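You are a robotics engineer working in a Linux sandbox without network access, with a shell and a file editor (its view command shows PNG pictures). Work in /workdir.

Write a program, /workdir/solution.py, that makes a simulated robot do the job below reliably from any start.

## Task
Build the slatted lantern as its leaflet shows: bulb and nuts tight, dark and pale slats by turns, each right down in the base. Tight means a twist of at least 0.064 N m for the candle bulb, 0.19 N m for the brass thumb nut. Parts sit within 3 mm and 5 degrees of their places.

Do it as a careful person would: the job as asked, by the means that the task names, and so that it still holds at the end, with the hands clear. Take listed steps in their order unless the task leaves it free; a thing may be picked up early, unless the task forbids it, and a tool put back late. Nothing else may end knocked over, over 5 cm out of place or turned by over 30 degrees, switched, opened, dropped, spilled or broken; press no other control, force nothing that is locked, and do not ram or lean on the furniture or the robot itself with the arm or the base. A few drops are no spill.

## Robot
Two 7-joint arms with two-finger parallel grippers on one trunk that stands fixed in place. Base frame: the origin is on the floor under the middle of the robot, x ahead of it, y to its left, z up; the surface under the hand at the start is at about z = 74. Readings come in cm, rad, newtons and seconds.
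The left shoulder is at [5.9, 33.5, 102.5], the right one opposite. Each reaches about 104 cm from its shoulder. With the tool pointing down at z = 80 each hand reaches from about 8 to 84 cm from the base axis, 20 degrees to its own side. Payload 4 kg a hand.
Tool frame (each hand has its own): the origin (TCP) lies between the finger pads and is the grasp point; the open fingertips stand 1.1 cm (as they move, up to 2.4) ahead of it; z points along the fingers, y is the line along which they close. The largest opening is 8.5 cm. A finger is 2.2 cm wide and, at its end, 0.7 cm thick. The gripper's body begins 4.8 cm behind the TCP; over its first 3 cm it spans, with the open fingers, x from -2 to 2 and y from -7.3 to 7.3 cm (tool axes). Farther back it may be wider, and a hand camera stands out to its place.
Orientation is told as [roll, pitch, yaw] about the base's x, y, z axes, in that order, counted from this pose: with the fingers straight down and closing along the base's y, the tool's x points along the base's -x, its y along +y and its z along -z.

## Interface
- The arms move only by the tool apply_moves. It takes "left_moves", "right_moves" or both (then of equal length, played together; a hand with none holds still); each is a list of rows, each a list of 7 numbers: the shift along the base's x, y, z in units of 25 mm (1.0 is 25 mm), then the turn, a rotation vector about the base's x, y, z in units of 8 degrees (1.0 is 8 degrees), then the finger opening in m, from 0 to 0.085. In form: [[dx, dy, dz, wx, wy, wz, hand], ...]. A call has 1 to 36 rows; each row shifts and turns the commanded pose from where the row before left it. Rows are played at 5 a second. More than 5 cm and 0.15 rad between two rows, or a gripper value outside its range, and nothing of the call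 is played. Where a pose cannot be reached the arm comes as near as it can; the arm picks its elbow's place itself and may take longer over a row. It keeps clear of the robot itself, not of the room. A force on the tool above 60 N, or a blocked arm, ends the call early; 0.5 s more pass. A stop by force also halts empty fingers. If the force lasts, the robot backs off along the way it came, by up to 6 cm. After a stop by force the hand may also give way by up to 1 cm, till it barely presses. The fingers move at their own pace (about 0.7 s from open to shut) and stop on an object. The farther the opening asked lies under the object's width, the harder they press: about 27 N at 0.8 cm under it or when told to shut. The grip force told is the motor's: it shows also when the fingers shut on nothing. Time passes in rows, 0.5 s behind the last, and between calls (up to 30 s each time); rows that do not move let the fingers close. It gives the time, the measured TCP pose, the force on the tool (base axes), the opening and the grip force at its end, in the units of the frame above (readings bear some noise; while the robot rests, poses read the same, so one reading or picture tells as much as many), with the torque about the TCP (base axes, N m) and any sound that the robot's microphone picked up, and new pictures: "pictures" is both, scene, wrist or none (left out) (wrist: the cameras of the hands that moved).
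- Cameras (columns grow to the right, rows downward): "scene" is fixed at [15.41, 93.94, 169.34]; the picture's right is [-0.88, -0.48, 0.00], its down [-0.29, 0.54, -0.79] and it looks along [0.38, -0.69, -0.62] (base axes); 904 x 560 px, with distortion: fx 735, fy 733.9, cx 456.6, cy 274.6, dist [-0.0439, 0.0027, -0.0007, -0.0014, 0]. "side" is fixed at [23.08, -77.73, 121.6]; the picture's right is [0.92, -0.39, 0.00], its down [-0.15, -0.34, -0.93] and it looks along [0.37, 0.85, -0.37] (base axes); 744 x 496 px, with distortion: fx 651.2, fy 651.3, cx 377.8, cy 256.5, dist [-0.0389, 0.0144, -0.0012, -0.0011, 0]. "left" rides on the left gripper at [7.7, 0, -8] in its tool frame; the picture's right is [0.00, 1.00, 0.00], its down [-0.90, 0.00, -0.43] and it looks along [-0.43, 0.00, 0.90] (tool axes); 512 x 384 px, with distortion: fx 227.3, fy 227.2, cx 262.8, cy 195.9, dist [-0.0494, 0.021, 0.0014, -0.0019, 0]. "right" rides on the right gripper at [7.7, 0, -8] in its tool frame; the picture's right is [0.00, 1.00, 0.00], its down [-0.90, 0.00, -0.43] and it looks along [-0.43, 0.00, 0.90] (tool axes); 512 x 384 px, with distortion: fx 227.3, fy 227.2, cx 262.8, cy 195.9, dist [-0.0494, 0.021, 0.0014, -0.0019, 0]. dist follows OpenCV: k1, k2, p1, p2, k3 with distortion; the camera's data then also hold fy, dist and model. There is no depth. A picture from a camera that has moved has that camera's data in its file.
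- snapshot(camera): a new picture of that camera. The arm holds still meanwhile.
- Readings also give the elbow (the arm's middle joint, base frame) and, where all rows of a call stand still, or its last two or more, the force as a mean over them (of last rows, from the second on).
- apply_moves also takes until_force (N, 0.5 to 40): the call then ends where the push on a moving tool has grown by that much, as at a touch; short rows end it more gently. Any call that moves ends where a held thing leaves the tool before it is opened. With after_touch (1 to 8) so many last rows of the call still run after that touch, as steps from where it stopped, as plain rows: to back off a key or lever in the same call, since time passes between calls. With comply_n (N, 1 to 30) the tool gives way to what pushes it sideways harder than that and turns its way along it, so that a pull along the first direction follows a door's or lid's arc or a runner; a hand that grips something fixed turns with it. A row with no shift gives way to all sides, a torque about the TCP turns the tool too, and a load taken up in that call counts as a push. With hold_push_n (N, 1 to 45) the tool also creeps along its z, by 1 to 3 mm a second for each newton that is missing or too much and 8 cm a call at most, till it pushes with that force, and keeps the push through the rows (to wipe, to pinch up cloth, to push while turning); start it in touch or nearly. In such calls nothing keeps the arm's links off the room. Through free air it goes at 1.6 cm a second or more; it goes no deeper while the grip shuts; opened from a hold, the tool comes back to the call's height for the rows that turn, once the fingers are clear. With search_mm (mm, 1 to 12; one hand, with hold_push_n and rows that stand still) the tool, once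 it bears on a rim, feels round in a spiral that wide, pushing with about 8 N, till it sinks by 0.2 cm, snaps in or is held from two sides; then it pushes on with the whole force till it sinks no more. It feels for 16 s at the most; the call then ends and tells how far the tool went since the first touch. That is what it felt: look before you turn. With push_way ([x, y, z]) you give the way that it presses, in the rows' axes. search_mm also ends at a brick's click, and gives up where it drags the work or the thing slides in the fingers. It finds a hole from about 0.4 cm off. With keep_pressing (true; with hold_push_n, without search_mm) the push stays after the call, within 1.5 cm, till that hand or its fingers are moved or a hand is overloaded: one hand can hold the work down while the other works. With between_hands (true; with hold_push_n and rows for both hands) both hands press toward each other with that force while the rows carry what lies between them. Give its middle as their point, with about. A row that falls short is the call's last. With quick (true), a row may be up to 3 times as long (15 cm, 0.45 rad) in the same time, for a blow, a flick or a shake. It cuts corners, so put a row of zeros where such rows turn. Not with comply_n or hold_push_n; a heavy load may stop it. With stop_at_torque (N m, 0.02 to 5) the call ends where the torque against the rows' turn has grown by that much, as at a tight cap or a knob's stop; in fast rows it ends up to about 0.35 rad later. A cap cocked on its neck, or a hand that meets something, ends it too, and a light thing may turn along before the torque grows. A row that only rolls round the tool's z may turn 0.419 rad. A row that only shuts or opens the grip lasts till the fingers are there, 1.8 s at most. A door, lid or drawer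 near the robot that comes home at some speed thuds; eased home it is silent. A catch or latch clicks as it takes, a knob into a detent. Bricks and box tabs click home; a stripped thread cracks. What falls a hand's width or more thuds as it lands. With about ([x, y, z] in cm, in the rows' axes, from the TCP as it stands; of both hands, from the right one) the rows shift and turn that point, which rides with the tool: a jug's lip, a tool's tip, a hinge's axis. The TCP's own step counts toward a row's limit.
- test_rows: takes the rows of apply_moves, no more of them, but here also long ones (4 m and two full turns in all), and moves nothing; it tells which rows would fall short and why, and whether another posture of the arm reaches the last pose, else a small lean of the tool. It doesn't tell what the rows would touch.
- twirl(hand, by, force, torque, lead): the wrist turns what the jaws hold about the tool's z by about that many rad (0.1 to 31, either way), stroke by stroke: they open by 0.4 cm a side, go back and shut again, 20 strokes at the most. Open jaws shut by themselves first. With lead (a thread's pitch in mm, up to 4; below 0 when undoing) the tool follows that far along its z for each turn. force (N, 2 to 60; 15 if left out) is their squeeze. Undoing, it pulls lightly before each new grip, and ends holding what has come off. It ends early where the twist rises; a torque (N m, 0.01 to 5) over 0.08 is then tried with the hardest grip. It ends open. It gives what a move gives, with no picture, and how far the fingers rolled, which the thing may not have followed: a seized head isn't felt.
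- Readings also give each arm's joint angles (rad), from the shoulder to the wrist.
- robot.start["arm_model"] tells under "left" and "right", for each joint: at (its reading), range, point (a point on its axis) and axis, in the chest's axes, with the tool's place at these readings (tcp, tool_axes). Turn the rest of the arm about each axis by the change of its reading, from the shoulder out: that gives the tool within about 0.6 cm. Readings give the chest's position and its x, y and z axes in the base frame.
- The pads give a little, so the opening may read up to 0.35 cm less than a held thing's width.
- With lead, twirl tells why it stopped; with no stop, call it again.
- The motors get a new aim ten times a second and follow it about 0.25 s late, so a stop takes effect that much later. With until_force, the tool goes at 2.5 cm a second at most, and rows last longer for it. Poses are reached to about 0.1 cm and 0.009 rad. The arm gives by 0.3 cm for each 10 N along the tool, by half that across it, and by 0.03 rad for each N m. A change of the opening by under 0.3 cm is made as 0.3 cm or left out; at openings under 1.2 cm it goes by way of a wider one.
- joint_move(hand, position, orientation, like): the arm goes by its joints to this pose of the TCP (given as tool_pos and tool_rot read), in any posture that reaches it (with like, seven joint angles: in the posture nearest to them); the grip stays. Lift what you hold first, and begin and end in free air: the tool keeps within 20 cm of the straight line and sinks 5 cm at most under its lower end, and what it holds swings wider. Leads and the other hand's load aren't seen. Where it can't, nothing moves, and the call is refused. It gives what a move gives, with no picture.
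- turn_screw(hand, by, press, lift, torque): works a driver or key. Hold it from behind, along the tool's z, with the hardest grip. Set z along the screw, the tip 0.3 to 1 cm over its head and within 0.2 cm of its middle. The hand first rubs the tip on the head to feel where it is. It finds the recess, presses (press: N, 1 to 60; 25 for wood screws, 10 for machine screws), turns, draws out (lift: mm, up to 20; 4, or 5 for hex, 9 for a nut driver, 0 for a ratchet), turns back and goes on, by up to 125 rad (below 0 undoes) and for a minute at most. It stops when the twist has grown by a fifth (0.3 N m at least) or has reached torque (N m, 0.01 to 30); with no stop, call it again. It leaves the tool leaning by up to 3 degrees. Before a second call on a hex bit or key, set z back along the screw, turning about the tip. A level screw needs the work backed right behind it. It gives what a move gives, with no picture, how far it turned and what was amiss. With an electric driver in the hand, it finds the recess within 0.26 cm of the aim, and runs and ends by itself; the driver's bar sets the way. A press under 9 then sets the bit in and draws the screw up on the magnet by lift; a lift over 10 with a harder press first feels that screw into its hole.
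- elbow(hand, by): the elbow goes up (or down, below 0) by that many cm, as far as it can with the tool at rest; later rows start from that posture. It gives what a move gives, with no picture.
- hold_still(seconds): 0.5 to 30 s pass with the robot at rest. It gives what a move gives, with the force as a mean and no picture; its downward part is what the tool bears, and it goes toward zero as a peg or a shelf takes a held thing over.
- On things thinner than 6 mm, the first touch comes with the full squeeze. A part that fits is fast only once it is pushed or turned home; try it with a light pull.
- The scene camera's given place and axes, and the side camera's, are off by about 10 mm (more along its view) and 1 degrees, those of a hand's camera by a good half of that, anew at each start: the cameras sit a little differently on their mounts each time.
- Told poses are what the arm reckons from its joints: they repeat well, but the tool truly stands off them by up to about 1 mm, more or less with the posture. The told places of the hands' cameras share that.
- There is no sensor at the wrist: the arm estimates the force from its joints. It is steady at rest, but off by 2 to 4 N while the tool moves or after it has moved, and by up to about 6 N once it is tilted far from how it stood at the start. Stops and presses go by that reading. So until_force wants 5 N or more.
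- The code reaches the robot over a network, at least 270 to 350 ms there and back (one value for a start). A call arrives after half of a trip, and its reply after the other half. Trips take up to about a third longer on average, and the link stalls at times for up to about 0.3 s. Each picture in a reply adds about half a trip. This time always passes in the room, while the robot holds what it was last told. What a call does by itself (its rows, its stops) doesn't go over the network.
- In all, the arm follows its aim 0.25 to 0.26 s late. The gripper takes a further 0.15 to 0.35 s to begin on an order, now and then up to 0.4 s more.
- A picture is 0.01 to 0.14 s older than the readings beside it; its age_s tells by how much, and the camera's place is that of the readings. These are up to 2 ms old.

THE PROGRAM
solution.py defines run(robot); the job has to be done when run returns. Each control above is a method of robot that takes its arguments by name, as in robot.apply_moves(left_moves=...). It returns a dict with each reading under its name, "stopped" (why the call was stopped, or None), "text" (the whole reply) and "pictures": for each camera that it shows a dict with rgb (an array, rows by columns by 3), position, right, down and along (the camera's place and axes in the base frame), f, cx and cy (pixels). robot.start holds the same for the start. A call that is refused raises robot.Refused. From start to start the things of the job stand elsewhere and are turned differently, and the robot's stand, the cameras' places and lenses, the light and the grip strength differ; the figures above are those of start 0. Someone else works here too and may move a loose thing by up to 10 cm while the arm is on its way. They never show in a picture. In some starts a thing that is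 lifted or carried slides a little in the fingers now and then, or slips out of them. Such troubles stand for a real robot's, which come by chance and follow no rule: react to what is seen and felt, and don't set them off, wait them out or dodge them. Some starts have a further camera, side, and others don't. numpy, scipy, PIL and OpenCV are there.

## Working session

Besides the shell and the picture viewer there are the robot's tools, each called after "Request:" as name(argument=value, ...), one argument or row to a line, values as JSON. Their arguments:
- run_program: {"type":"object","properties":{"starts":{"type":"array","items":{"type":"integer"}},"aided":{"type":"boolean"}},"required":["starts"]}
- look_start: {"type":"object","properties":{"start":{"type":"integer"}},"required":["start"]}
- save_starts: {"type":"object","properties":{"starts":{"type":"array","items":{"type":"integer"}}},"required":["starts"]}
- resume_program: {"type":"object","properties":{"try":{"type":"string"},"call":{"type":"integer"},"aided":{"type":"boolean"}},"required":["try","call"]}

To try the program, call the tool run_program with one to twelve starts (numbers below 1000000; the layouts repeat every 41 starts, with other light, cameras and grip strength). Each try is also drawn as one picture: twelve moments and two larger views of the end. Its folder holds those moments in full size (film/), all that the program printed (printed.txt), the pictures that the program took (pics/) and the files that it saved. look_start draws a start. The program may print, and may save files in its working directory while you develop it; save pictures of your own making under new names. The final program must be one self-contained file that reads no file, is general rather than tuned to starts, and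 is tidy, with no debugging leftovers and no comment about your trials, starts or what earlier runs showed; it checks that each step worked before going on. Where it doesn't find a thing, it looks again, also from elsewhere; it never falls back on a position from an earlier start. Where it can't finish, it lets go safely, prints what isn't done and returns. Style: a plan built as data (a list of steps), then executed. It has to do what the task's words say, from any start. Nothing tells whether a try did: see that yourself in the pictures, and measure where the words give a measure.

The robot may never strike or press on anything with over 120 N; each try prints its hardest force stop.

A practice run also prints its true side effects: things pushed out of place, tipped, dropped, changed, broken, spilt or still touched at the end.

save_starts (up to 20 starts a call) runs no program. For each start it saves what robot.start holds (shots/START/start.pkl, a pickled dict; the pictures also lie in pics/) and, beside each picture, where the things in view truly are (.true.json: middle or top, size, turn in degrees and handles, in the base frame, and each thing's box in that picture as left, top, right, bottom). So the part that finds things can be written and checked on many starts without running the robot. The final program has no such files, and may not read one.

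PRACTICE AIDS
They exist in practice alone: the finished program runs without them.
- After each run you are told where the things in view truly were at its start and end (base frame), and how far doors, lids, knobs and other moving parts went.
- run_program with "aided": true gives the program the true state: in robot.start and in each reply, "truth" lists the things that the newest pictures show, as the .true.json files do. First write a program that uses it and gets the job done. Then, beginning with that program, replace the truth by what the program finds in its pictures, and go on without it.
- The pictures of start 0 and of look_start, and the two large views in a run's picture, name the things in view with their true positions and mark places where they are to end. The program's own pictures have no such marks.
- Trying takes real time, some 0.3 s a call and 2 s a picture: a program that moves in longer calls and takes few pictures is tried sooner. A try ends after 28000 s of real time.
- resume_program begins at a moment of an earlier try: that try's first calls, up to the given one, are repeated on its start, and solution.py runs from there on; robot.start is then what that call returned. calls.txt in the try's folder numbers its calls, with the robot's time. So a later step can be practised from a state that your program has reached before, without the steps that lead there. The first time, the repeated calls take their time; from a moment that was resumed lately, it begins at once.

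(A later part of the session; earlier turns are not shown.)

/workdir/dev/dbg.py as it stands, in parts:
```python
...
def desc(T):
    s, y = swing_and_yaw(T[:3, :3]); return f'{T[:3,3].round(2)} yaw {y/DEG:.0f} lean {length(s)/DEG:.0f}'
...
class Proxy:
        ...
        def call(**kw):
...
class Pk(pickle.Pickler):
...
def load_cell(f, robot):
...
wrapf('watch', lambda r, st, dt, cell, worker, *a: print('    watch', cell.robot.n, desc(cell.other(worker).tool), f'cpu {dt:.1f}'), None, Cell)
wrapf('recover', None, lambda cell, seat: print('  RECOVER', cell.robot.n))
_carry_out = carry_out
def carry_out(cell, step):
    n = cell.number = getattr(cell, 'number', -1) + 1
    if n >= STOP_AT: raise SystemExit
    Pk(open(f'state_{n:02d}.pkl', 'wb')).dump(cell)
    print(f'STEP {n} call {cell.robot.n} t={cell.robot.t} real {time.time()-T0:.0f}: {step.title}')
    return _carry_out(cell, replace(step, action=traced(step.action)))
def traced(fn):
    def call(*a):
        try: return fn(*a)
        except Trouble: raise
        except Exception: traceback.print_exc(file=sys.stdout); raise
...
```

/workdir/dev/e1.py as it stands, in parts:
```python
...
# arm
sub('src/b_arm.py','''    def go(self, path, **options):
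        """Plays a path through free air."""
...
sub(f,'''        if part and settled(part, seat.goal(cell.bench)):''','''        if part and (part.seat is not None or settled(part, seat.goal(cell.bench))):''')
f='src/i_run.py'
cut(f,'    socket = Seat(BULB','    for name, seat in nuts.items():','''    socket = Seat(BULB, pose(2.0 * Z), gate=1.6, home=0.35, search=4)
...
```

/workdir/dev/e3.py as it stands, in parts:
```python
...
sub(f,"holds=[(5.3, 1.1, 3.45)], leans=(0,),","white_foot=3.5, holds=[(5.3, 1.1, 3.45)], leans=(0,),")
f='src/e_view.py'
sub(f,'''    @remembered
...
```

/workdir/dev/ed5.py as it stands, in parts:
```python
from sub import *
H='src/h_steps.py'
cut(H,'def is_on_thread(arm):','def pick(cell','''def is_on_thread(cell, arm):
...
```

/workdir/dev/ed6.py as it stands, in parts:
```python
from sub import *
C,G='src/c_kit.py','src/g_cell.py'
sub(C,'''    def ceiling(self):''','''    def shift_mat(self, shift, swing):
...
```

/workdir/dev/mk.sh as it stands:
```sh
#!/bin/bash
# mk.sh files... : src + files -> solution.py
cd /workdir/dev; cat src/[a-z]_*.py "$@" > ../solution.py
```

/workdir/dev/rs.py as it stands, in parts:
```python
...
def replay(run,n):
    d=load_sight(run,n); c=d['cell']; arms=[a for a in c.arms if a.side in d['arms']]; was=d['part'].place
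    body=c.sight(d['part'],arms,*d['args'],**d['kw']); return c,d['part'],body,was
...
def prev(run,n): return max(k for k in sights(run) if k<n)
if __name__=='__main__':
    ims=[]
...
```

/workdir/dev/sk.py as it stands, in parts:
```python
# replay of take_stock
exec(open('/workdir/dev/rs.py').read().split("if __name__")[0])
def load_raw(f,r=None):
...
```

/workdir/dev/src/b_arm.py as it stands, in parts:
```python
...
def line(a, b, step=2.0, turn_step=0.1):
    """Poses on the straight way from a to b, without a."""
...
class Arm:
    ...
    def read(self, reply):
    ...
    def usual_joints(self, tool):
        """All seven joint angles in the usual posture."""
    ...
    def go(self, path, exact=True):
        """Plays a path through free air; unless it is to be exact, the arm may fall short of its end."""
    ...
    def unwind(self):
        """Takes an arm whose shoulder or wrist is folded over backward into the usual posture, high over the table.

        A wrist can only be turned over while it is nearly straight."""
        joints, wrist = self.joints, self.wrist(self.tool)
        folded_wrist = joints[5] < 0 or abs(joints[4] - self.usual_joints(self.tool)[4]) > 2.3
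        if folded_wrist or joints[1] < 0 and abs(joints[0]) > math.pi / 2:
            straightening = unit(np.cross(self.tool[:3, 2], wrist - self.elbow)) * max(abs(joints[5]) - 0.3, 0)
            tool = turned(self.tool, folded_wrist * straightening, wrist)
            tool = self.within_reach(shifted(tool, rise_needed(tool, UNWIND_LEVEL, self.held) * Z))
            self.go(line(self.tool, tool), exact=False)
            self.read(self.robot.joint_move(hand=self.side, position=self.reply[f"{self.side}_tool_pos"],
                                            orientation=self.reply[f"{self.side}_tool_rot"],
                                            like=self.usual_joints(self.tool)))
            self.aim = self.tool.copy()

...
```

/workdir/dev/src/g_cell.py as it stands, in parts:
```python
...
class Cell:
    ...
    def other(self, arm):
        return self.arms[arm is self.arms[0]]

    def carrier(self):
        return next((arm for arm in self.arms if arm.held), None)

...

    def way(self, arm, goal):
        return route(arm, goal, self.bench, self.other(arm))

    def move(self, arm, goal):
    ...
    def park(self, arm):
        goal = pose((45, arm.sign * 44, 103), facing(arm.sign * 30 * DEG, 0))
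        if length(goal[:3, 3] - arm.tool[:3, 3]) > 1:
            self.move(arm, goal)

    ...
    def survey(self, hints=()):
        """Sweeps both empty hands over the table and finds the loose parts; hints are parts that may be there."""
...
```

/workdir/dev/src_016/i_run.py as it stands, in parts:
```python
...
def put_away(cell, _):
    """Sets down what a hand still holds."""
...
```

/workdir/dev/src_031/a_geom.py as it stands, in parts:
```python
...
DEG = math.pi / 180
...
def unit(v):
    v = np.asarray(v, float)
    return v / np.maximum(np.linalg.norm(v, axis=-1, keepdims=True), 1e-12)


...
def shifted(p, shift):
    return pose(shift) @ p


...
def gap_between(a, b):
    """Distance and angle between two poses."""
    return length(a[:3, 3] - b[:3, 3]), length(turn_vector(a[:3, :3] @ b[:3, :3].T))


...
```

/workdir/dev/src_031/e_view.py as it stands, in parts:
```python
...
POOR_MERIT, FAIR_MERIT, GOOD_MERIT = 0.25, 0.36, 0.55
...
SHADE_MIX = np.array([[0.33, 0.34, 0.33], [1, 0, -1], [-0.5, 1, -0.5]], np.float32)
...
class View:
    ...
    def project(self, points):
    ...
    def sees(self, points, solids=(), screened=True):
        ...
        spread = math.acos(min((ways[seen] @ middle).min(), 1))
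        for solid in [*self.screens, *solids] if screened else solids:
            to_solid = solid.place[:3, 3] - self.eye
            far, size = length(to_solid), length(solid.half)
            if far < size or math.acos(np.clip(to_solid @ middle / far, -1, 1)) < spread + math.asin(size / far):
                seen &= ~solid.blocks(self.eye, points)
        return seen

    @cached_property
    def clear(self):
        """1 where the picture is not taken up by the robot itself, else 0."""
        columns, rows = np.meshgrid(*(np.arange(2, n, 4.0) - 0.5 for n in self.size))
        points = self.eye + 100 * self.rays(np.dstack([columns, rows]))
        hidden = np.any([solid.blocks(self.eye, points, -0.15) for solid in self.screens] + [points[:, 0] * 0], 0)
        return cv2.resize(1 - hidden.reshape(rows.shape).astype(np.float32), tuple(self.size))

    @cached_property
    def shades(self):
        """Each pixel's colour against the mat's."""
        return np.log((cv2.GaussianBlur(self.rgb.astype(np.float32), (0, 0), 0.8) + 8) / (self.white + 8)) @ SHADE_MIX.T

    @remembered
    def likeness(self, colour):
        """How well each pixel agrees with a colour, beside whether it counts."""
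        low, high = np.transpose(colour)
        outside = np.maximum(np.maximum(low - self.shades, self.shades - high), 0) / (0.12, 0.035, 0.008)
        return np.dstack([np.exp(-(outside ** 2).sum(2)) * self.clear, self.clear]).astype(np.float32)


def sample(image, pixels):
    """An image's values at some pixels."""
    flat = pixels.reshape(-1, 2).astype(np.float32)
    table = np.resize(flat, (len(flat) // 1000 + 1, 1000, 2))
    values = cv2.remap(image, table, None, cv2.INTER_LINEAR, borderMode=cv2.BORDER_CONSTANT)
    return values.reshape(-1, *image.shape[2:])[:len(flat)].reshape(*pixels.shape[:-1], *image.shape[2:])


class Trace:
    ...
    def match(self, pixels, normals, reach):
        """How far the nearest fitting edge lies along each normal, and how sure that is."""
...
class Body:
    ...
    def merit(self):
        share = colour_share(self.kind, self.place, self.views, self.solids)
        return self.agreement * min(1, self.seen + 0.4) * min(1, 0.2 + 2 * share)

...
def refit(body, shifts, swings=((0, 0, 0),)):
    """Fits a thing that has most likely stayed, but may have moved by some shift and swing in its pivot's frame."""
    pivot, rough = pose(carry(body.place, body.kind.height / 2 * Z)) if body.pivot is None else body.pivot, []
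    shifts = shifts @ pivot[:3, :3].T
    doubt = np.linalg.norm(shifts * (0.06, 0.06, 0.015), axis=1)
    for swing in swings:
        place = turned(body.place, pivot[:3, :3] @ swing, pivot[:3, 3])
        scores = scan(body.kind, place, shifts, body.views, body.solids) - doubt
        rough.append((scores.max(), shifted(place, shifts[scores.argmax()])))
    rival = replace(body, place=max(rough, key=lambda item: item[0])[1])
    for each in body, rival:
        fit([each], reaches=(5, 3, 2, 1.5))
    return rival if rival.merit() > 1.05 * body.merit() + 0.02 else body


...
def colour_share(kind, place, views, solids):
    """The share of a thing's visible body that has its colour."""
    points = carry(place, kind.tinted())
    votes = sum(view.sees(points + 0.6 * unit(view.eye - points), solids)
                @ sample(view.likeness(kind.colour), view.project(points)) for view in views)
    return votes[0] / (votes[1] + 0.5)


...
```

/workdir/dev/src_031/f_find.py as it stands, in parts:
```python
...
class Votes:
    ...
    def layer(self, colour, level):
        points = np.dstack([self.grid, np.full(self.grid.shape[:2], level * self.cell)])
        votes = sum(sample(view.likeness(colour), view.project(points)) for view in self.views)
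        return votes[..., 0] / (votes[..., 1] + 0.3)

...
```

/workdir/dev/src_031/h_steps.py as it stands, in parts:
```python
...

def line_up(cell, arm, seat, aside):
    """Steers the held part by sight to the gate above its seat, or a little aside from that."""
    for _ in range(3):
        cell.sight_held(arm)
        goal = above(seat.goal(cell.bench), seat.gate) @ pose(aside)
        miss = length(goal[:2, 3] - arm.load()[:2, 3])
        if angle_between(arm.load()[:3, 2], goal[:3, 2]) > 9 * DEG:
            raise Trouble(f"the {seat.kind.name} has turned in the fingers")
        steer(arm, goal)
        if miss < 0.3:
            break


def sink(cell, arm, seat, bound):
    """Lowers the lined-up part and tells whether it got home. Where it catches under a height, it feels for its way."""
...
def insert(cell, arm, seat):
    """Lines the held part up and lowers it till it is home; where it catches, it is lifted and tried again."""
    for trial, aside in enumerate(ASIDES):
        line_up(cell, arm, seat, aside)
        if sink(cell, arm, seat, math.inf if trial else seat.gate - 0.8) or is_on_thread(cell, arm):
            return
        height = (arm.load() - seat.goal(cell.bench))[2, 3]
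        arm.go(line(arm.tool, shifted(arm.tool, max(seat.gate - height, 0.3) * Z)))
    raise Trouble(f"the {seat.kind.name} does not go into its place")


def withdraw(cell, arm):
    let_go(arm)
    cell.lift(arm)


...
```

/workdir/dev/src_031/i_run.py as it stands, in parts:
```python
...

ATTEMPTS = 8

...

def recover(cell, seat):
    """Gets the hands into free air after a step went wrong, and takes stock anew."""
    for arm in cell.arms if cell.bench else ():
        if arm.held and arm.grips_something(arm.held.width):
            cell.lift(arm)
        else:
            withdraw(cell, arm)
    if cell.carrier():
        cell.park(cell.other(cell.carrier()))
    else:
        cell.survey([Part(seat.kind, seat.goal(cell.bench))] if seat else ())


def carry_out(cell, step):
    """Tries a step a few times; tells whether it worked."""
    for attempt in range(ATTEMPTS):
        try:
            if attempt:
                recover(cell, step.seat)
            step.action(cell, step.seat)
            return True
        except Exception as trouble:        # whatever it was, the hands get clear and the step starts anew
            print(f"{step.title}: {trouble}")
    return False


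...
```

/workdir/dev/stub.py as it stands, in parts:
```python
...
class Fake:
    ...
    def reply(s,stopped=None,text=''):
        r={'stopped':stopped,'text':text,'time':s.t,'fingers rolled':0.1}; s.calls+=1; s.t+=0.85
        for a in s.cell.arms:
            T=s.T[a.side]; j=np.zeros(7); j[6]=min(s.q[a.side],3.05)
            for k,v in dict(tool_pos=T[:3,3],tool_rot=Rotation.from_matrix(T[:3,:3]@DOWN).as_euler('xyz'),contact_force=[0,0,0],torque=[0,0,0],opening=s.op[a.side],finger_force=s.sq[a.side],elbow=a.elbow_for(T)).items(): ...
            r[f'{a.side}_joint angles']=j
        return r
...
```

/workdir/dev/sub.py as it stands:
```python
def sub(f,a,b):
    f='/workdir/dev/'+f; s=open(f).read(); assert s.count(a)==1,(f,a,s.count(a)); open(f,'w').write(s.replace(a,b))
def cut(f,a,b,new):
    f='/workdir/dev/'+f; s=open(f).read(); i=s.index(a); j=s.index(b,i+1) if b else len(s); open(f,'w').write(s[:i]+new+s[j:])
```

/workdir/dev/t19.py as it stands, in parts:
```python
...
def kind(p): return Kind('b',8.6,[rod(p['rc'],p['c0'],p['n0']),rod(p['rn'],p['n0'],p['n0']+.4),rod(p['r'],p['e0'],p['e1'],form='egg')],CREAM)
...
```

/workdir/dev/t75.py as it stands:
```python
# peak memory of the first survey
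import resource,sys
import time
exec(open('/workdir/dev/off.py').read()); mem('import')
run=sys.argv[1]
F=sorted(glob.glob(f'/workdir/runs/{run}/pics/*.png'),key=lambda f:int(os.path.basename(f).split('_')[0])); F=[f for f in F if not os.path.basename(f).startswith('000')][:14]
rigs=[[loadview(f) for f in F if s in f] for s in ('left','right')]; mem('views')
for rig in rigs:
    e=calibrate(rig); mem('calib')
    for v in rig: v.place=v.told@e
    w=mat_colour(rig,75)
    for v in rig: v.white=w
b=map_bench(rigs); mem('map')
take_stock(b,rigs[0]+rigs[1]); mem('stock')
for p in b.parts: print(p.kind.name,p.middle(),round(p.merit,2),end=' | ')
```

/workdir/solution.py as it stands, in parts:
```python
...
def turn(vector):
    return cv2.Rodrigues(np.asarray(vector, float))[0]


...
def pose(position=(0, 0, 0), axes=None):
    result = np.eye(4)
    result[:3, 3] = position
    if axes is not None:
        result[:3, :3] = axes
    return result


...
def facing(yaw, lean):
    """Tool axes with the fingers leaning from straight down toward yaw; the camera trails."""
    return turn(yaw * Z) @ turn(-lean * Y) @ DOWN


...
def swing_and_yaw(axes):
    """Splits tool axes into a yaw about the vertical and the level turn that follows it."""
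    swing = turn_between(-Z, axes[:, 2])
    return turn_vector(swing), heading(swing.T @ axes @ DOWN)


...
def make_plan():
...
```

```bash
cd /workdir/dev; grep -n "def route" -A45 src/d_plan.py; grep -n "def rise_needed" -A14 src/d_plan.py; cat x_flip.py; cat sub.py
```

```text
310:def route(arm, goal, bench, other):
311-    """A path from where the arm stands to a pose that keeps clear of the things and of the other arm, or None."""
312-    start, best, opening = arm.tool, (0.0, None), max(arm.grip, arm.opening)
313-    solids = bench.solids(arm.held and arm.held.part)
314-
315-    def raised(p, extra):
316-        return arm.within_reach(shifted(p, rise_needed(p, bench.ceiling() + extra, arm.held) * Z))
317-
318-    def drawn_in(p):
319-        return arm.within_reach(shifted(p, (arm.shoulder + (42, 0, 0) - p[:3, 3]) * (1, 0.5, 0)))
320-
321-    def room(path):
322-        apart = room_between(arm, path[::3], other, other.tool)
323-        return min(room_along(path, opening, solids, arm.held),
324-                   room_along(path, opening, other.solids(), arm.held, 3) / 2, apart / 2)
325-
326-    high, back = (raised(start, 3), raised(goal, 3)), arm.within_reach(start @ pose(-7 * Z))
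327-    aside = [arm.within_reach(shifted(p, 12 * arm.sign * Y)) for p in high]
328-    enough = min(1.2, room([start]), room([goal])) - 0.05
329-    for stops in ([], [raised(start, 0), raised(goal, 0)], high, [aside[0], aside[1], high[1]], [aside[0], aside[1]],
330-                  [high[0], drawn_in(high[0]), drawn_in(high[1]), high[1]], [raised(start, 9), raised(goal, 9)],
331-                  [back, drawn_in(high[0]), drawn_in(high[1]), high[1]],
332-                  [drawn_in(start), drawn_in(high[0]), drawn_in(high[1]), high[1]]):
333-        stops = [start, *(stop for stop in stops if max(gap_between(stop, start)) > 1e-4), goal]
334-        legs = [arm.sweep(a, b) for a, b in zip(stops, stops[1:]) if max(gap_between(a, b)) > 1e-4]
335-        if any(leg is None for leg in legs):
336-            continue
337-        path = [p for leg in legs for p in leg] or [goal]
338-        if min(arm.stretch(p) for p in path) < NEAR_REACH - 1:
339-            continue
340-        least = room([p for a, b in zip([start] + path, path) for p in line(a, b, 1.6, 0.1)])
341-        if least >= enough:
342-            return path
343-        if least > best[0]:
344-            best = least, path
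345-    return best[1]
346-
347-
348-def best_lookout(arm, bench, worker, tools, held):
349-    """The pose from which the idle hand best sees a part that the other holds at some poses."""
350-    kind, solids = held.part.kind, bench.solids(held.part)
351-    places = [tool @ held.offset for tool in (tools[0], tools[-1])]
352-    target = np.mean([carry(place, (0, 0, 0.3 * kind.height)) for place in places], 0)
353-    scenes = [(carry(place, kind.core()), worker.solids(tool, held.width) + bench.things(held.part))
354-              for place, tool in zip(places, (tools[0], tools[-1]))]
355-
96:def rise_needed(tool, ceiling, held=None):
97-    return max(ceiling - lowest(tool, held), 0.0)
98-
99-
100-def column(arm, foot, straight, rise, step=2.0):
101-    """Poses from a pose upward: upright as far as straight, then leaning as the reach demands."""
102-    rise = max(rise, straight)
103-    heights = np.unique(np.concatenate([np.linspace(0, straight, math.ceil(straight / step) + 1),
104-                                        np.linspace(straight, rise, math.ceil((rise - straight) / step) + 1)]))
105-    return [shifted(foot, h * Z) if h <= straight else arm.within_reach(shifted(foot, h * Z)) for h in heights]
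106-
107-
108-def column_cost(arm, bench, foot, straight, opening, held, bound, leeway):
109-    """What it costs to come down onto a pose and to leave it again; infinite where it cannot be done."""
110-    if foot[2, 2] > -0.3:

def run(robot):
    p = Proxy(robot, 737); arm = Arm.__new__(Arm); arm.robot, arm.side, arm.sign, arm.held, arm.grip = p, 'right', -1, None, 0.0
    arm.read(robot.start); arm.aim = arm.tool.copy(); print(arm.joints)
    def flip(rise):
        q = arm.joints; like = wrap(q * (1, 1, 1, 1, 1, -1, 1) + (0, 0, 0, 0, math.pi, 0, math.pi))
        try:
            t = p.t; arm.read(p.joint_move(hand='right', position=(arm.tool[:3, 3] + rise).tolist(), orientation=arm.reply['right_tool_rot'], like=like.tolist())); arm.aim = arm.tool.copy()
            print('moved', p.t, like, arm.joints, arm.opening, extra(arm.reply)); return arm.joints[5] > 0
        except robot.Refused as e: print('refused', e)
    flip(10 * Z) or flip((-15, -15, 10))
    robot.snapshot(camera='scene'); robot.snapshot(camera='right')
def sub(f,a,b):
    f='/workdir/dev/'+f; s=open(f).read(); assert s.count(a)==1,(f,a,s.count(a)); open(f,'w').write(s.replace(a,b))
def cut(f,a,b,new):
    f='/workdir/dev/'+f; s=open(f).read(); i=s.index(a); j=s.index(b,i+1) if b else len(s); open(f,'w').write(s[:i]+new+s[j:])
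```

```bash
cd /workdir/dev; nproc; free -m; sed -n 1,30p src/a_geom.py; sed -n 160,190p src/f_find.py; cat off.py
```

```text
2
               total        used        free      shared  buff/cache   available
Mem:            3984         376        3549          13         304        3608
Swap:              0           0           0
"""Builds the slatted lantern with two arms, in the leaflet's order.

Both hand cameras sweep the table, and the known shapes of the kit are fitted to the edges in their pictures.
Each part is then picked up, lined up by sight while the idle hand watches, lowered by touch and checked in its
place. The bulb and the nuts are turned till they bear a measured twist. After any trouble the hands get clear,
the table is surveyed anew and the step is tried again.

The plan is the list of steps in make_plan; run executes it.
"""

import math
from dataclasses import dataclass, field, replace
from functools import cached_property, lru_cache
from itertools import combinations, islice, product, takewhile

import cv2
import numpy as np
from scipy import ndimage
from scipy.optimize import least_squares
from scipy.spatial.transform import Rotation

# ----------------------------------------------------------------------------------------------
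# Poses and solids. Lengths are in cm, angles in rad; a pose is a 4 x 4 matrix.
# ----------------------------------------------------------------------------------------------

DEG = math.pi / 180
X, Y, Z = np.eye(3)
DOWN = np.diag([-1.0, 1.0, -1.0])


            for axis, angle in product((X, Y), np.arange(-35, 36, 2.5) * DEG):
                depth = min(0.2 / (abs(angle) + 0.01), SLOT_DEPTH)
                guesses.append(mouth @ pose(axes=turn(angle * axis)) @ pose(-depth * Z))
            fits = settle(kind, guesses, grid(0.25, 0.25, 0.5, 0.25), views, bench.things())
            yield from (part for part in fits if is_plausible(part, views, bench))


class Strokes:
    """The straight edges in a view that belong to nothing that is known."""

    def __init__(self, view, bench):
        self.view, known = view, np.zeros(view.clear.shape, np.uint8)
        for part in bench.fixtures + bench.parts:
            for trace in traces(part.kind, part.place, [view], bench.things(part), 1.5):
                known[tuple(np.round(trace.laid(part.place)[1]).astype(int).T[::-1])] = 1
        unknown = (1 - cv2.dilate(known, cv2.getStructuringElement(cv2.MORPH_ELLIPSE, (5, 5)))) * view.clear
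        self.edges = np.dstack([view.edges * unknown[..., None], unknown])
        detector = cv2.createLineSegmentDetector(cv2.LSD_REFINE_STD, 0.8, 0.7, 1.0)
        found = [detector.detect(np.clip(layer, 0, 255).astype(np.uint8))[0]
                 for layer in (view.tones[..., 0], 2 * view.tones[..., 2] + 100)]
        ends = np.vstack([ends for ends in found if ends is not None]).reshape(-1, 2, 2)
        along = ends[:, :1] + np.linspace(0, 1, 9)[:, None] * (ends[:, 1:] - ends[:, :1])
        long = np.linalg.norm(ends[:, 1] - ends[:, 0], axis=1) > 14
        self.ends = ends[long & (sample(unknown, along).mean(1) > 0.55)]
        self.rays = view.rays(self.ends.astype(float)).reshape(-1, 2, 3)

    def support(self, ends, radius):
        """The edge strength along the flanks of some rods, beside how much of them counts."""
        view, total = self.view, 0
        points = ends[:, :1] + np.linspace(0.05, 0.95, 6)[:, None] * (ends[:, 1:] - ends[:, :1])
        aside = unit(np.cross(ends[:, 1] - ends[:, 0], ends[:, 0] - view.eye))[:, None]
import pickle,sys,json,glob,time,os
for f in sorted(glob.glob('/workdir/dev/'+os.environ.get('SRC','src')+'/[a-z]_*.py')): exec(compile(open(f).read(),f,'exec'))
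exec(open('/workdir/dev/truthbench.py').read())
from PIL import Image, ImageDraw
np.set_printoptions(precision=2,suppress=True,linewidth=200)
def things(s):
    th={}
    for f in glob.glob(f'/workdir/shots/{s%41}/pics/*.true.json'):
        for t in json.load(open(f))['things']: th[(t['name'],tuple(t['centre']))]=t
    return list(th.values())
def loadview(f,lens=np.eye(4),opening=8.5):
    f=f.replace('.png',''); d=json.load(open(f+'.json')); d['rgb']=np.array(Image.open(f+'.png').convert('RGB'))
    v=View(d,lens); v.name=f; v.opening=opening; rescreen(v); return v
def rescreen(v):
    tool=v.told@inverse(CAMERA_MOUNT); v.screens=[s.at(tool) for s,_ in hand_solids(v.opening)[:14]]
def survey(run):
    out=[];L={}
    for side in ('left','right'):
        V=[loadview(f) for f in sorted(glob.glob(f'/workdir/runs/{run}/pics/*_{side}.png'))[1:8]]
        c=f'/workdir/dev/cache/{run}_{side}.npy'
        if os.path.exists(c): e=np.load(c); e=e if e.ndim==2 else pose(e[:3],turn(e[3:]))
        else: e=calibrate(V); np.save(c,e)
        for v in V: v.place=v.told@e
        for v in V: v.side=side
        out+=V;L[side]=e
    return out,L
def overlay(view,items,zoom=4,pad=12,solids=(),size=None):
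    P=[]
    for kind,place in items:
        t=Trace(kind,place,view,solids)
        if len(t.points): P.append(t.laid(place)[1])
    if not P: return None
    P=np.vstack(P); lo=np.floor(P.min(0)-pad).astype(int); hi=np.ceil(P.max(0)+pad).astype(int)
    if size: zoom=size/(hi-lo).max()
    im=Image.fromarray(view.rgb).crop((*lo,*hi)); im=im.resize((int(im.width*zoom),int(im.height*zoom)),Image.BICUBIC); d=ImageDraw.Draw(im)
    for p in (P-lo+0.5)*zoom: d.rectangle([p[0]-.6,p[1]-.6,p[0]+.6,p[1]+.6],fill=(255,0,0))
    return im
def sheet(ims,out,cols):
    ims=[i for i in ims if i is not None]
    w=max(i.width for i in ims);h=max(i.height for i in ims)
    W=Image.new('RGB',(cols*w,((len(ims)+cols-1)//cols)*h))
    for k,i in enumerate(ims):W.paste(i,((k%cols)*w,(k//cols)*h))
    W.save('/workdir/v/'+out)
def desc(T):
    s,y=swing_and_yaw(T[:3,:3]); return f'{T[:3,3].round(1)} yaw {y/DEG:.0f} lean {length(s)/DEG:.0f}'
RUNS=[f'006_start{s}' for s in (0,6,19,22)]+[f'013_start{s}' for s in (42,43,48,51,52,54,62,66,74,76,80,81)]
def truth_of_run(run):
    return things(int(run.split('start')[1]))
T81=[('brass collar',(51.7,32.1,75.9),0,0),('opal shade',(67.2,20.1,80.7),0,0),('candle bulb',(65.7,-14.3,77.0),71,98)]
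_things=things
def things(s):
    if s%41!=40: return _things(s)
    return [t for t in _things(4) if t['name'] not in [n for n,*_ in T81]]+[dict(name=n,centre=list(c),yaw=y,tilt=t) for n,c,y,t in T81]
def survey2(run):
    V,L=survey(run)
    for W in (V[:7],V[7:]):
        m=mat_colour(W,75)
        for v in W: v.white=m
    return V,L

def vec(T): return np.r_[T[:3,3],turn_vector(T[:3,:3])/DEG]
def survey3(run):
    V,L=survey2(run); M=np.load(f'/workdir/dev/cache/{run}_true.npy')
    for k,v in enumerate(V): v.place=v.told@M[k//7]
    return V
def agree(kind,place,views,solids,reach=3,sig=1.3):
    a=w=0
    for t in traces(kind,place,views,solids):
        _,px,n=t.laid(place); o,s=t.match(px,n,reach); a+=(t.weight*s*np.exp(-(o/sig)**2)).sum(); w+=t.weight.sum()
    return a/(w+1e-6)
def csearch(f,p,steps,rounds=3):
    p=dict(p); best=f(p)
    for r in range(rounds):
        for k in steps:
            for d in (1,-1):
                while True:
                    q=dict(p); q[k]+=d*steps[k]/2**r; v=f(q)
                    if v>best: best,p=v,q
                    else: break
        print({k:round(float(v),3) for k,v in p.items()},round(best,3),flush=True)
    return p
```

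```bash
cd /workdir/dev; cat > ed7.py <<'EOF'
from sub import *
# 1. unwind before each way
sub('src/g_cell.py','''    def way(self, arm, goal):
        return route''','''    def way(self, arm, goal):
        arm.unwind()
        return route''')
sub('src/b_arm.py','''            self.read(self.robot.joint_move(hand=self.side, position=self.reply[f"{self.side}_tool_pos"],
                                            orientation=self.reply[f"{self.side}_tool_rot"],
                                            like=self.usual_joints(self.tool)))
''','''            with suppress(self.robot.Refused):
                self.read(self.robot.joint_move(hand=self.side, position=self.reply[f"{self.side}_tool_pos"],
                                                orientation=self.reply[f"{self.side}_tool_rot"],
                                                like=self.usual_joints(self.tool)))
''')
sub('src/a_geom.py','import math\n','import math\nfrom contextlib import suppress\n')
# 2. rival
sub('src/e_view.py','''    return rival if rival.merit() > 1.05 * body.merit() + 0.02 else body
''','''    merit = rival.merit()
    convincing = merit > FAIR_MERIT or rival.agreement > body.agreement + 0.05
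    return rival if convincing and merit > 1.05 * body.merit() + 0.02 else body
''')
# 3. re-lift
sub('src/h_steps.py','''        line_up(cell, arm, seat, aside)
        if sink(''','''        line_up(cell, arm, seat, aside)
        level = arm.tool[2, 3]
        if sink(''')
sub('src/h_steps.py','''        arm.go(line(arm.tool, shifted(arm.tool, max(seat.gate - height, 0.3) * Z)))
''','''        arm.go(line(arm.tool, shifted(arm.tool, max(seat.gate - height, level - arm.tool[2, 3], 0.3) * Z)))
''')
# 5. memory
cut('src/e_view.py','''    @cached_property
    def shades''','\n\ndef sample','''    def shades(self):
        """Each pixel's colour against the mat's."""
        return np.log((cv2.GaussianBlur(self.rgb.astype(np.float32), (0, 0), 0.8) + 8) / (self.white + 8)) @ SHADE_MIX.T

    @remembered
    def likeness(self, colour):
        """How well each pixel agrees with a colour, beside whether it counts, both from 0 to 255."""
        (low, high), shades = np.transpose(colour), self.shades()
        outside = np.maximum(np.maximum(low - shades, shades - high), 0) / (0.12, 0.035, 0.008)
        return cv2.convertScaleAbs(np.dstack([np.exp(-(outside ** 2).sum(2)) * self.clear, self.clear]), alpha=255)

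    def votes(self, colour, points):
        """The likeness at some points of the room, from 0 to 1."""
        return sample(self.likeness(colour), self.project(points)) / np.float32(255)
''')
sub('src/e_view.py','''    votes = sum(view.sees(points + 0.6 * unit(view.eye - points), solids)
                @ sample(view.likeness(kind.colour), view.project(points)) for view in views)
''','''    votes = sum(view.sees(points + 0.6 * unit(view.eye - points), solids) @ view.votes(kind.colour, points)
                for view in views)
''')
sub('src/f_find.py','sum(sample(view.likeness(colour), view.project(points)) for view in self.views)','sum(view.votes(colour, points) for view in self.views)')
EOF
python ed7.py; grep -n "is_end_for_end" src/*.py; export OMP_NUM_THREADS=1; SRC=src_031 python t75.py 031_start132
```

```text
src/f_find.py:83:def is_end_for_end(part, views, solids):
src/f_find.py:97:            and not is_end_for_end(part, views, bench.things()))
src/f_find.py:134:                    if is_end_for_end(part, votes.views, solids) else part for part in fits]
import rss 99 peak 98 cpu 0
views rss 174 peak 174 cpu 1
calib rss 191 peak 271 cpu 2
calib rss 192 peak 273 cpu 3
map rss 387 peak 387 cpu 19
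stock rss 450 peak 450 cpu 22
top frame [72.5  32.95 76.91] 0.77 | corner sleeve [58.51 39.97 81.78] 0.88 | corner sleeve [58.5  34.47 81.77] 0.84 | corner sleeve [58.49 23.46 81.75] 0.75 | corner sleeve [58.49 28.96 81.78] 0.74 | dark slat [ 56.01 -21.41  84.43] 0.7 | dark slat [ 65.04 -36.39  84.4 ] 0.7 | dark slat [ 56.05 -31.41  84.46] 0.65 | dark slat [ 65.03 -31.39  84.42] 0.56 | pale slat [ 56.02 -26.42  84.45] 0.75 | pale slat [ 56.03 -36.39  84.47] 0.69 | pale slat [ 65.01 -26.4   84.42] 0.68 | pale slat [ 65.01 -21.39  84.41] 0.63 | opal shade [61.99 14.96 80.66] 0.83 | brass collar [73.29 16.23 75.86] 0.85 | candle bulb [ 61.52 -13.56  79.8 ] 0.8 | thumb nut [ 78.69 -17.63  75.96] 0.81 | thumb nut [53.58 23.58 75.96] 0.8 | thumb nut [53.98 13.46 75.96] 0.78 | thumb nut [54.29 -5.77 75.96] 0.74 | 
```

```bash
cd /workdir/dev; python - <<'EOF'
from sub import *
sub('src/e_view.py','''    def shades(self):
        """Each pixel's colour against the mat's."""
        return np.log((cv2.GaussianBlur(self.rgb.astype(np.float32), (0, 0), 0.8) + 8) / (self.white + 8)) @ SHADE_MIX.T
''','''    @cached_property
    def shades(self):
        """Each pixel's colour against the mat's."""
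        colours = cv2.GaussianBlur(self.rgb.astype(np.float32), (0, 0), 0.8)
        return np.log((colours + 8) / np.float32(self.white + 8)) @ SHADE_MIX.T
''')
sub('src/e_view.py','''        (low, high), shades = np.transpose(colour), self.shades()
        outside = np.maximum(np.maximum(low - shades, shades - high), 0) / (0.12, 0.035, 0.008)
''','''        low, high = np.transpose(colour)
        outside = np.maximum(np.maximum(low - self.shades, self.shades - high), 0) / (0.12, 0.035, 0.008)
''')
EOF
export OMP_NUM_THREADS=1; python t75.py 031_start132; echo; grep -h " sight " /workdir/runs/0{23,28,29,31}_*/log.txt | wc -l
cat > t79.py <<'EOF'
# sights with a poor merit that moved: does the new rule change them?
import sys,re
sys.argv=sys.argv[:1]
src=open('/workdir/dev/rs.py').read(); exec(src[:src.index("if __name__")])
LOG=[]
_fit=fit
def fit(bodies,*a,**k):
    _fit(bodies,*a,**k)
    if k.get('reaches')==(5,3,2,1.5): LOG.append((bodies[0].merit(),bodies[0].agreement,bodies[0].place.copy()))
n=0
for f in sorted(glob.glob('/workdir/runs/02[89]_*/log.txt')+glob.glob('/workdir/runs/031_*/log.txt')):
    run=f.split('/')[3]; step=''
    for l in open(f):
        if l.startswith('STEP'): step=l.split(': ')[-1].strip()
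        m=re.match(r'\s+sight (\d+) (\w+) (.*?): .*moved \[([^]]*)\] (\S+)deg merit (\S+) agr (\S+)',l)
        if m and float(m.group(6))<0.42 and (np.abs(np.array(m.group(4).split(),float)).max()>0.25 or float(m.group(5))>3):
            LOG.clear()
            try: c,part,body,was=replay(run,prev(run,int(m.group(1))))
            except Exception as e: print(run,m.group(1),'ERR',repr(e)); continue
            (bm,ba,bp),(rm,ra,rp)=LOG[:2]
            old=rm>1.05*bm+0.02; new=old and (rm>FAIR_MERIT or ra>ba+0.05)
            print('CHANGED' if old!=new else 'rival  ' if old else 'body   ',run,m.group(1),m.group(2),step,'| body %.2f %.2f rival %.2f %.2f'%(bm,ba,rm,ra),(rp-bp)[:3,3],'%.0f'%(gap_between(rp,bp)[1]/DEG),flush=True)
EOF
timeout 500 python t79.py > o5.txt 2>&1; wc -l o5.txt; grep -v "^body" o5.txt
```

```text
import rss 99 peak 99 cpu 0
views rss 175 peak 175 cpu 1
calib rss 202 peak 272 cpu 2
calib rss 203 peak 274 cpu 3
map rss 276 peak 298 cpu 21
stock rss 292 peak 298 cpu 26
top frame [72.5  32.95 76.91] 0.77 | corner sleeve [58.51 39.97 81.78] 0.88 | corner sleeve [58.5  34.47 81.77] 0.84 | corner sleeve [58.49 23.46 81.75] 0.75 | corner sleeve [58.49 28.96 81.78] 0.74 | dark slat [ 56.01 -21.41  84.43] 0.7 | dark slat [ 65.04 -36.39  84.4 ] 0.7 | dark slat [ 56.05 -31.41  84.46] 0.65 | dark slat [ 65.03 -31.39  84.42] 0.56 | pale slat [ 56.02 -26.42  84.45] 0.75 | pale slat [ 56.03 -36.39  84.47] 0.69 | pale slat [ 65.01 -26.4   84.42] 0.68 | pale slat [ 65.01 -21.39  84.41] 0.63 | opal shade [61.99 14.96 80.66] 0.83 | brass collar [73.29 16.23 75.86] 0.85 | candle bulb [ 61.52 -13.56  79.8 ] 0.8 | thumb nut [ 78.69 -17.63  75.96] 0.81 | thumb nut [53.58 23.58 75.96] 0.8 | thumb nut [53.98 13.46 75.96] 0.78 | thumb nut [54.29 -5.77 75.96] 0.74 | 
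2961
46 o5.txt
rival   028_start108 542 l dark slat into the far side | body 0.22 0.27 rival 0.41 0.50 [-0.3   0.38 -0.  ] 1
rival   028_start111 61 lr bulb into the socket | body 0.16 0.61 rival 0.19 0.72 [ 0.    0.25 -0.04] 1
rival   028_start111 805 r pale slat into the right side | body 0.25 0.25 rival 0.31 0.31 [ 0.77 -0.49  0.  ] 1
CHANGED 028_start111 830 lr pale slat into the right side | body 0.11 0.53 rival 0.14 0.48 [-0.08 -0.01  0.51] 1
rival   028_start113 601 l dark slat into the far side | body 0.18 0.22 rival 0.40 0.49 [0.45 0.32 0.  ] 0
CHANGED 028_start261 746 lr pale slat into the right side | body 0.10 0.57 rival 0.22 0.46 [ 2.7  -0.06  1.07] 8
rival   029_start109 650 lr pale slat into the far side | body 0.23 0.43 rival 0.32 0.60 [-0.02  0.41 -0.34] 2
rival   029_start109 688 r pale slat into the right side | body 0.17 0.17 rival 0.29 0.29 [-0.28  0.29  0.  ] 0
rival   029_start110 421 l nut onto the near left rod | body 0.34 0.48 rival 0.39 0.49 [-0.03  0.26  0.01] 18
rival   029_start110 552 l dark slat into the far side | body 0.04 0.24 rival 0.36 0.48 [-0.29  0.57 -0.  ] 0
CHANGED 029_start110 725 lr pale slat into the right side | body 0.09 0.53 rival 0.15 0.38 [ 2.63 -0.05  1.08] 8
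rival   029_start112 581 r dark slat into the left side | body 0.24 0.24 rival 0.41 0.41 [1.22 0.19 0.  ] 1
rival   029_start112 689 r pale slat into the left side | body 0.27 0.27 rival 0.37 0.37 [0.78 0.1  0.  ] 1
rival   029_start112 722 r pale slat into the right side | body 0.20 0.22 rival 0.28 0.28 [0.01 0.6  0.  ] 0
CHANGED 029_start114 445 lr nut onto the near right rod | body 0.16 0.56 rival 0.23 0.50 [0.31 0.07 0.  ] 8
CHANGED 029_start114 674 r pale slat into the right side | body 0.25 0.25 rival 0.28 0.28 [-0.25  0.1   0.  ] 1
rival   029_start115 91 lr collar over the socket | body 0.29 0.37 rival 0.36 0.47 [0.03 0.03 0.07] 1
CHANGED 029_start116 724 r pale slat into the right side | body 0.22 0.22 rival 0.27 0.27 [ 0.23  0.12 -0.  ] 0
rival   029_start122 596 lr nut onto the near left rod | body 0.28 0.35 rival 0.37 0.54 [-0.4  -0.08  0.16] 10
rival   029_start122 650 l nut onto the near left rod | body 0.06 0.31 rival 0.12 0.59 [ 0.58  0.15 -0.22] 19
rival   029_start122 701 lr nut onto the near left rod | body 0.14 0.22 rival 0.30 0.30 [-0.65 -0.47  1.46] 22
rival   029_start122 706 l nut onto the near left rod | body 0.05 0.27 rival 0.11 0.54 [ 0.67  0.12 -1.03] 21
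rival   031_start127 640 r pale slat into the far side | body 0.14 0.15 rival 0.26 0.27 [-0.3   0.06 -0.  ] 1
rival   031_start127 669 r pale slat into the left side | body 0.24 0.24 rival 0.31 0.31 [ 0.12 -0.64  0.  ] 2
CHANGED 031_start128 692 lr pale slat into the right side | body 0.09 0.51 rival 0.20 0.41 [ 1.98 -0.02  0.88] 4
CHANGED 031_start128 699 lr pale slat into the right side | body 0.14 0.37 rival 0.17 0.35 [ 1.87 -0.15  1.41] 5
CHANGED 031_start128 709 lr pale slat into the right side | body 0.22 0.38 rival 0.31 0.38 [-0.08 -0.2   0.93] 3
CHANGED 031_start135 551 r dark slat into the right side | body 0.21 0.21 rival 0.25 0.25 [-0.19  0.4   0.01] 1
rival   031_start135 578 r dark slat into the right side | body 0.20 0.20 rival 0.38 0.38 [ 0.5  -0.08  0.  ] 1
rival   031_start136 73 lr collar over the socket | body 0.09 0.19 rival 0.38 0.57 [0.18 0.01 0.11] 18
rival   031_start136 756 r pale slat into the near side | body 0.22 0.22 rival 0.39 0.39 [ 0.17 -0.15  0.  ] 2
rival   031_start163 606 r dark slat into the far side | body 0.13 0.15 rival 0.25 0.25 [0.75 1.   0.  ] 0
```

```bash
cd /workdir/dev; python - <<'EOF'
from sub import *
sub('src/e_view.py','rival.agreement > body.agreement + 0.05','rival.agreement > body.agreement + 0.02')
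sub('src/i_run.py','ATTEMPTS = 8','ATTEMPTS = 10')
sub('src/i_run.py','''def recover(cell, seat):
    """Gets the hands into free air after a step went wrong, and takes stock anew."""''','''def recover(cell, seat, afresh):
    """Gets the hands into free air after a step went wrong, and takes stock anew. Afresh, a held part is set down."""''')
sub('src/i_run.py','''            withdraw(cell, arm)
    if cell.carrier():
        cell.park(cell.other(cell.carrier()))
    else:
        cell.survey(''','''            withdraw(cell, arm)
    if cell.carrier():
        cell.park(cell.other(cell.carrier()))
    if afresh:
        put_away(cell)
    if not cell.carrier():
        cell.survey(''')
sub('src/i_run.py','''    for attempt in range(ATTEMPTS):
        try:
            if attempt:
                recover(cell, step.seat)
''','''    troubles = []
    for _ in range(ATTEMPTS):
        try:
            if troubles:
                recover(cell, step.seat, afresh=troubles[-1] in troubles[-2:-1])
''')
sub('src/i_run.py','''            print(f"{step.title}: {trouble}")
''','''            troubles.append(str(trouble))
            print(f"{step.title}: {trouble}")
''')
sub('dbg.py',"lambda cell, seat: print('  RECOVER', cell.robot.n))","lambda cell, seat, afresh: print('  RECOVER', cell.robot.n, afresh))")
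sub('dbg.py','''    def call(*a):
        try: return fn(*a)''','''    def call(*a, **k):
        try: return fn(*a, **k)''')
EOF
awk 'length>120' src/*.py; ls /workdir/runs/031_start163/ | grep -v "^sight" | tr '\n' ' '; ls /workdir/runs/031_start163/sight_7*; ./lg 031_start163 22 | head -40; W=230 ./mv.sh 031_start163 724 745; cat x_nut.py
```

```text
calls.txt film film.png log.txt moves.txt pics printed.txt solution.py state_00.pkl state_01.pkl state_02.pkl state_03.pkl state_04.pkl state_05.pkl state_06.pkl state_07.pkl state_08.pkl state_09.pkl state_10.pkl state_11.pkl state_12.pkl state_13.pkl state_14.pkl state_15.pkl state_16.pkl state_17.pkl state_18.pkl state_19.pkl state_20.pkl state_21.pkl state_22.pkl state_23.pkl state_24.pkl stock_0021.pkl stock_0076.pkl stock_0632.pkl /workdir/runs/031_start163/sight_701.pkl
/workdir/runs/031_start163/sight_710.pkl
/workdir/runs/031_start163/sight_713.pkl
/workdir/runs/031_start163/sight_719.pkl
/workdir/runs/031_start163/sight_723.pkl
/workdir/runs/031_start163/sight_727.pkl
/workdir/runs/031_start163/sight_763.pkl
/workdir/runs/031_start163/sight_767.pkl
/workdir/runs/031_start163/sight_772.pkl
STEP 22 call 725 t=2023.4 real 6568: pale slat into the far side
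 pick 725 right [63.63 -20.63 93.47] yaw 2 lean 67 open 2.3 cost 2.29
 sight 728 r pale slat: [65. -21.4 75.6] ax [0.1 2.6] hd 0.0 moved [0.01 0.03 -0.] 0.2deg merit 0.75 seen 0.50
pale slat into the far side: the right arm stopped: the arm fell short
 RECOVER 734
pale slat into the far side: the right arm stopped: the arm fell short
 RECOVER 738
pale slat into the far side: the right arm stopped: the arm fell short
 RECOVER 742
pale slat into the far side: the right arm stopped: the arm fell short
 RECOVER 746
pale slat into the far side: the right arm stopped: the arm fell short
 RECOVER 750
pale slat into the far side: the right arm stopped: the arm fell short
 RECOVER 754
pale slat into the far side: the right arm stopped: the arm fell short
 RECOVER 758
pale slat into the far side: the right arm stopped: the arm fell short
STEP 23 call 762 t=2092.1 real 6690: let go
 sight 764 r pale slat: [65.08 -21.4 95.35] ax [-1.4 -0.1] hd 0.7 moved [0.25 0.15 -0.07] 0.9deg merit 0.72 seen 0.79
 watch 766 [65.21 -11.33 92.56] yaw -90 lean 35
 sight 769 lr pale slat: [64.84 -21.2 79.55] ax [0.1 -0.4] hd 0.5 moved [-0.44 0.01 -0.05] 1.2deg merit 0.81 seen 1.04 | frame off [0.01 -0. 0.01] -0.0
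 steer 771 x2 miss [0. 0. -0.07] ax [-0.3 -0.05] tool [63.22 -21.54 97.56] yaw 0 lean 69
 lower 772 short -0.20 miss [-0.01 -0.03] f [5.7 -3.4 1.8] op 0.48 
 sight 774 lr pale slat: [64.62 -21.37 75.45] ax [0.2 -0.4] hd -1.5 moved [-0.42 -0.02 -0.05] 2.2deg merit 0.86 seen 0.84 | frame off [-0. 0. 0.] 0.0
STEP 24 call 776 t=2128.2 real 6778: hands clear
Not done: pale slat into the far side; pale slat into the left side; pale slat into the right side; pale slat into the near side; hands clear
END call 779 t=2141.7 real 6790 pics 212
724 snap left 205
725 snap right 206
726 t=2030.9 am r 22 [62.4 -8.68 98.99] yaw -137 lean 35 f [1.2 -2.0 0.9] tq [0.53 0.36 -0.01] op 2.27 sq 0.1 
727 t=2036.3 am r 22 [63.58 -20.71 100.36] yaw 2 lean 67 f [3.5 -5.2 3.4] tq [0.85 0.81 0.58] op 2.27 sq 0.0 
728 snap right 207
729 t=2038.2 am r 1 [63.62 -20.57 100.33] yaw 2 lean 67 f [4.4 -5.3 3.6] tq [0.87 0.75 0.48] op 2.27 sq 0.0 
730 t=2042.0 am r 7 {'uf': 12} [63.58 -20.57 93.39] yaw 1 lean 67 f [2.7 -2.9 2.0] tq [0.73 0.32 0.42] op 2.27 sq 0.0 
731 t=2043.8 am r 1 [63.61 -20.7 93.43] yaw 1 lean 67 f [2.3 -5.0 1.5] tq [0.66 0.19 0.19] op 0.48 sq 30.1 
732 t=2047.0 am r 11 [63.6 -20.52 113.16] yaw 2 lean 67 f [3.9 -3.7 0.3] tq [0.75 0.23 0.38] op 0.48 sq 30.0 
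733 t=2052.8 am r 23 [68.24 -9.5 113.18] yaw -135 lean 47 f [1.0 -1.9 1.2] tq [0.29 0.28 0.16] op 0.48 sq 30.5 
734 t=2056.0 am r 23 [70.23 -4.59 113.13] yaw 165 lean 52 f [-0.3 -2.8 -0.3] tq [0.41 0.09 0.01] op 0.48 sq 30.1 right hand out of reach approached as far as the arm can: row 11 (row 11: joint 7 at its end (1 is at the shoulder); 
735 t=2058.0 am l 1 [51.62 5.39 101.06] yaw -15 lean 35 f [-1.5 -1.1 0.8] tq [0.1 0.51 -0.02] op 8.51 sq 0.1 
736 t=2059.2 am r 1 [70.26 -4.59 113.24] yaw 165 lean 52 f [0.3 -1.6 0.7] tq [0.28 0.15 -0.06] op 0.48 sq 30.4 right hand out of reach approached as far as the arm can: row 1 (row 1: joint 7 at its end (1 is at the shoulder); shor
737 t=2062.3 am l 10 [44.98 44.05 102.95] yaw 30 lean 0 f [-0.8 -1.0 -0.8] tq [0.13 0.33 0.07] op 8.51 sq 0.0 
738 t=2063.5 am r 13 [70.25 -4.61 113.24] yaw 165 lean 52 f [0.6 -2.7 0.1] tq [0.51 0.21 0.19] op 0.48 sq 30.0 right hand out of reach approached as far as the arm can: row 1 (row 1: joint 7 at its end (1 is at the shoulder); shor
739 t=2064.7 am l 1 [45.07 44. 104.91] yaw 30 lean 0 f [-0.6 -0.7 0.1] tq [0.21 0.17 0.09] op 8.51 sq 0.0 
740 t=2065.8 am r 1 [70.23 -4.6 113.35] yaw 165 lean 52 f [1.5 -2.7 0.2] tq [0.46 0.23 0.22] op 0.48 sq 30.5 right hand out of reach approached as far as the arm can: row 1 (row 1: joint 7 at its end (1 is at the shoulder); short 
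741 t=2067.0 am l 1 [44.94 44.01 102.96] yaw 30 lean 0 f [0.3 -0.3 0.6] tq [0.0 0.34 0.1] op 8.51 sq 0.0 
742 t=2068.3 am r 13 [70.23 -4.6 113.35] yaw 165 lean 52 f [1.9 -2.8 0.5] tq [0.51 0.27 0.26] op 0.48 sq 30.5 right hand out of reach approached as far as the arm can: row 1 (row 1: joint 7 at its end (1 is at the shoulder); short
743 t=2069.4 am l 1 [44.97 44.07 105.07] yaw 30 lean 0 f [0.2 -1.0 -1.3] tq [0.1 0.38 0.12] op 8.51 sq 0.0 
744 t=2070.6 am r 1 [70.17 -4.67 113.46] yaw 165 lean 52 f [0.7 -2.9 0.1] tq [0.52 0.18 0.25] op 0.48 sq 30.1 right hand out of reach approached as far as the arm can: row 1 (row 1: joint 7 at its end (1 is at the shoulder); short
745 t=2071.8 am l 1 [44.97 43.96 102.95] yaw 30 lean 0 f [-1.5 0.5 2.0] tq [-0.15 0.1 0.09] op 8.51 sq 0.1 

CASE = ('029_start122', CALL)
def run(robot):
    global T0
    T0 = time.time(); sys.stdout = open('log.txt', 'w', buffering=1); p = Proxy(robot)
    cell = load_cell(f'/workdir/runs/{CASE[0]}/sight_{CASE[1]:03d}.pkl', p)['cell']; p.n = CASE[1]
    for a in cell.arms: a.reply = robot.start
    plan = make_plan(); seat = plan[14].seat; arm = cell.carrier(); part = arm.held.part
    try:
        cell.sight_held(arm)
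        on = is_on_thread(cell, arm); print('on thread', on)
        if not on: insert(cell, arm, seat)
        withdraw(cell, arm)
        try: confirm(cell, part, seat.goal(cell.bench))
        except Trouble as e: print(e); recover(cell, seat)
        cell.number = 13
        for st in plan[14:LAST]: carry_out(cell, st)
    except Exception: traceback.print_exc(file=sys.stdout)
    sys.stdout = sys.__stdout__; print(open('log.txt').read()[-5000:]); print(''.join(l[:170] + '\n' for l in open('moves.txt').read().split('\n')[:16]))
```

```bash
cd /workdir/dev; cat > x_flip.py <<'EOF'

BACK = globals().get('BACK')
def run(robot):
    global T0
    T0 = time.time(); sys.stdout = open('log.txt', 'w', buffering=1); p = Proxy(robot, 737)
    cell = load_cell('/workdir/runs/031_start163/sight_763.pkl', p)['cell']
    for a in cell.arms: a.read(robot.start); a.aim = a.tool.copy()
    arm = cell.carrier(); cell.number = 21
    try:
        if BACK:
            old = load_cell('/workdir/runs/031_start163/sight_727.pkl', p)['cell'].arms[1].tool
            goal = pose((63.6, -20.5, 113.16), old[:3, :3])
            (s0, y0), (s1, y1) = swing_and_yaw(arm.tool[:3, :3]), swing_and_yaw(goal[:3, :3]); y1 = y0 + (y1 - y0) % (2 * math.pi)
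            arm.go([pose(arm.tool[:3, 3] + t * (goal - arm.tool)[:3, 3], turn(s0 + t * (s1 - s0)) @ facing(y0 + t * (y1 - y0), 0)) for t in np.linspace(0, 1, 30)[1:]], exact=False)
        print('joints', arm.joints, desc(arm.tool))
        for st in make_plan()[22:23]: carry_out(cell, st)
    except Exception: traceback.print_exc(file=sys.stdout)
    sys.stdout = sys.__stdout__; print(open('log.txt').read()[-3000:]); print(''.join(l[:240] + '\n' for l in open('moves.txt').read().split('\n')[:12]))
EOF
echo "BACK = True" > x_opt.py; ./mk.sh dbg.py x_opt.py x_flip.py; python -c "import ast;ast.parse(open('/workdir/solution.py').read())"; grep -l "joint_move" /workdir/runs/0*/moves.txt; grep -h "joint_move" /workdir/runs/0[23]*/moves.txt | cut -c1-330
```

```text
/workdir/runs/015_start10/moves.txt
```

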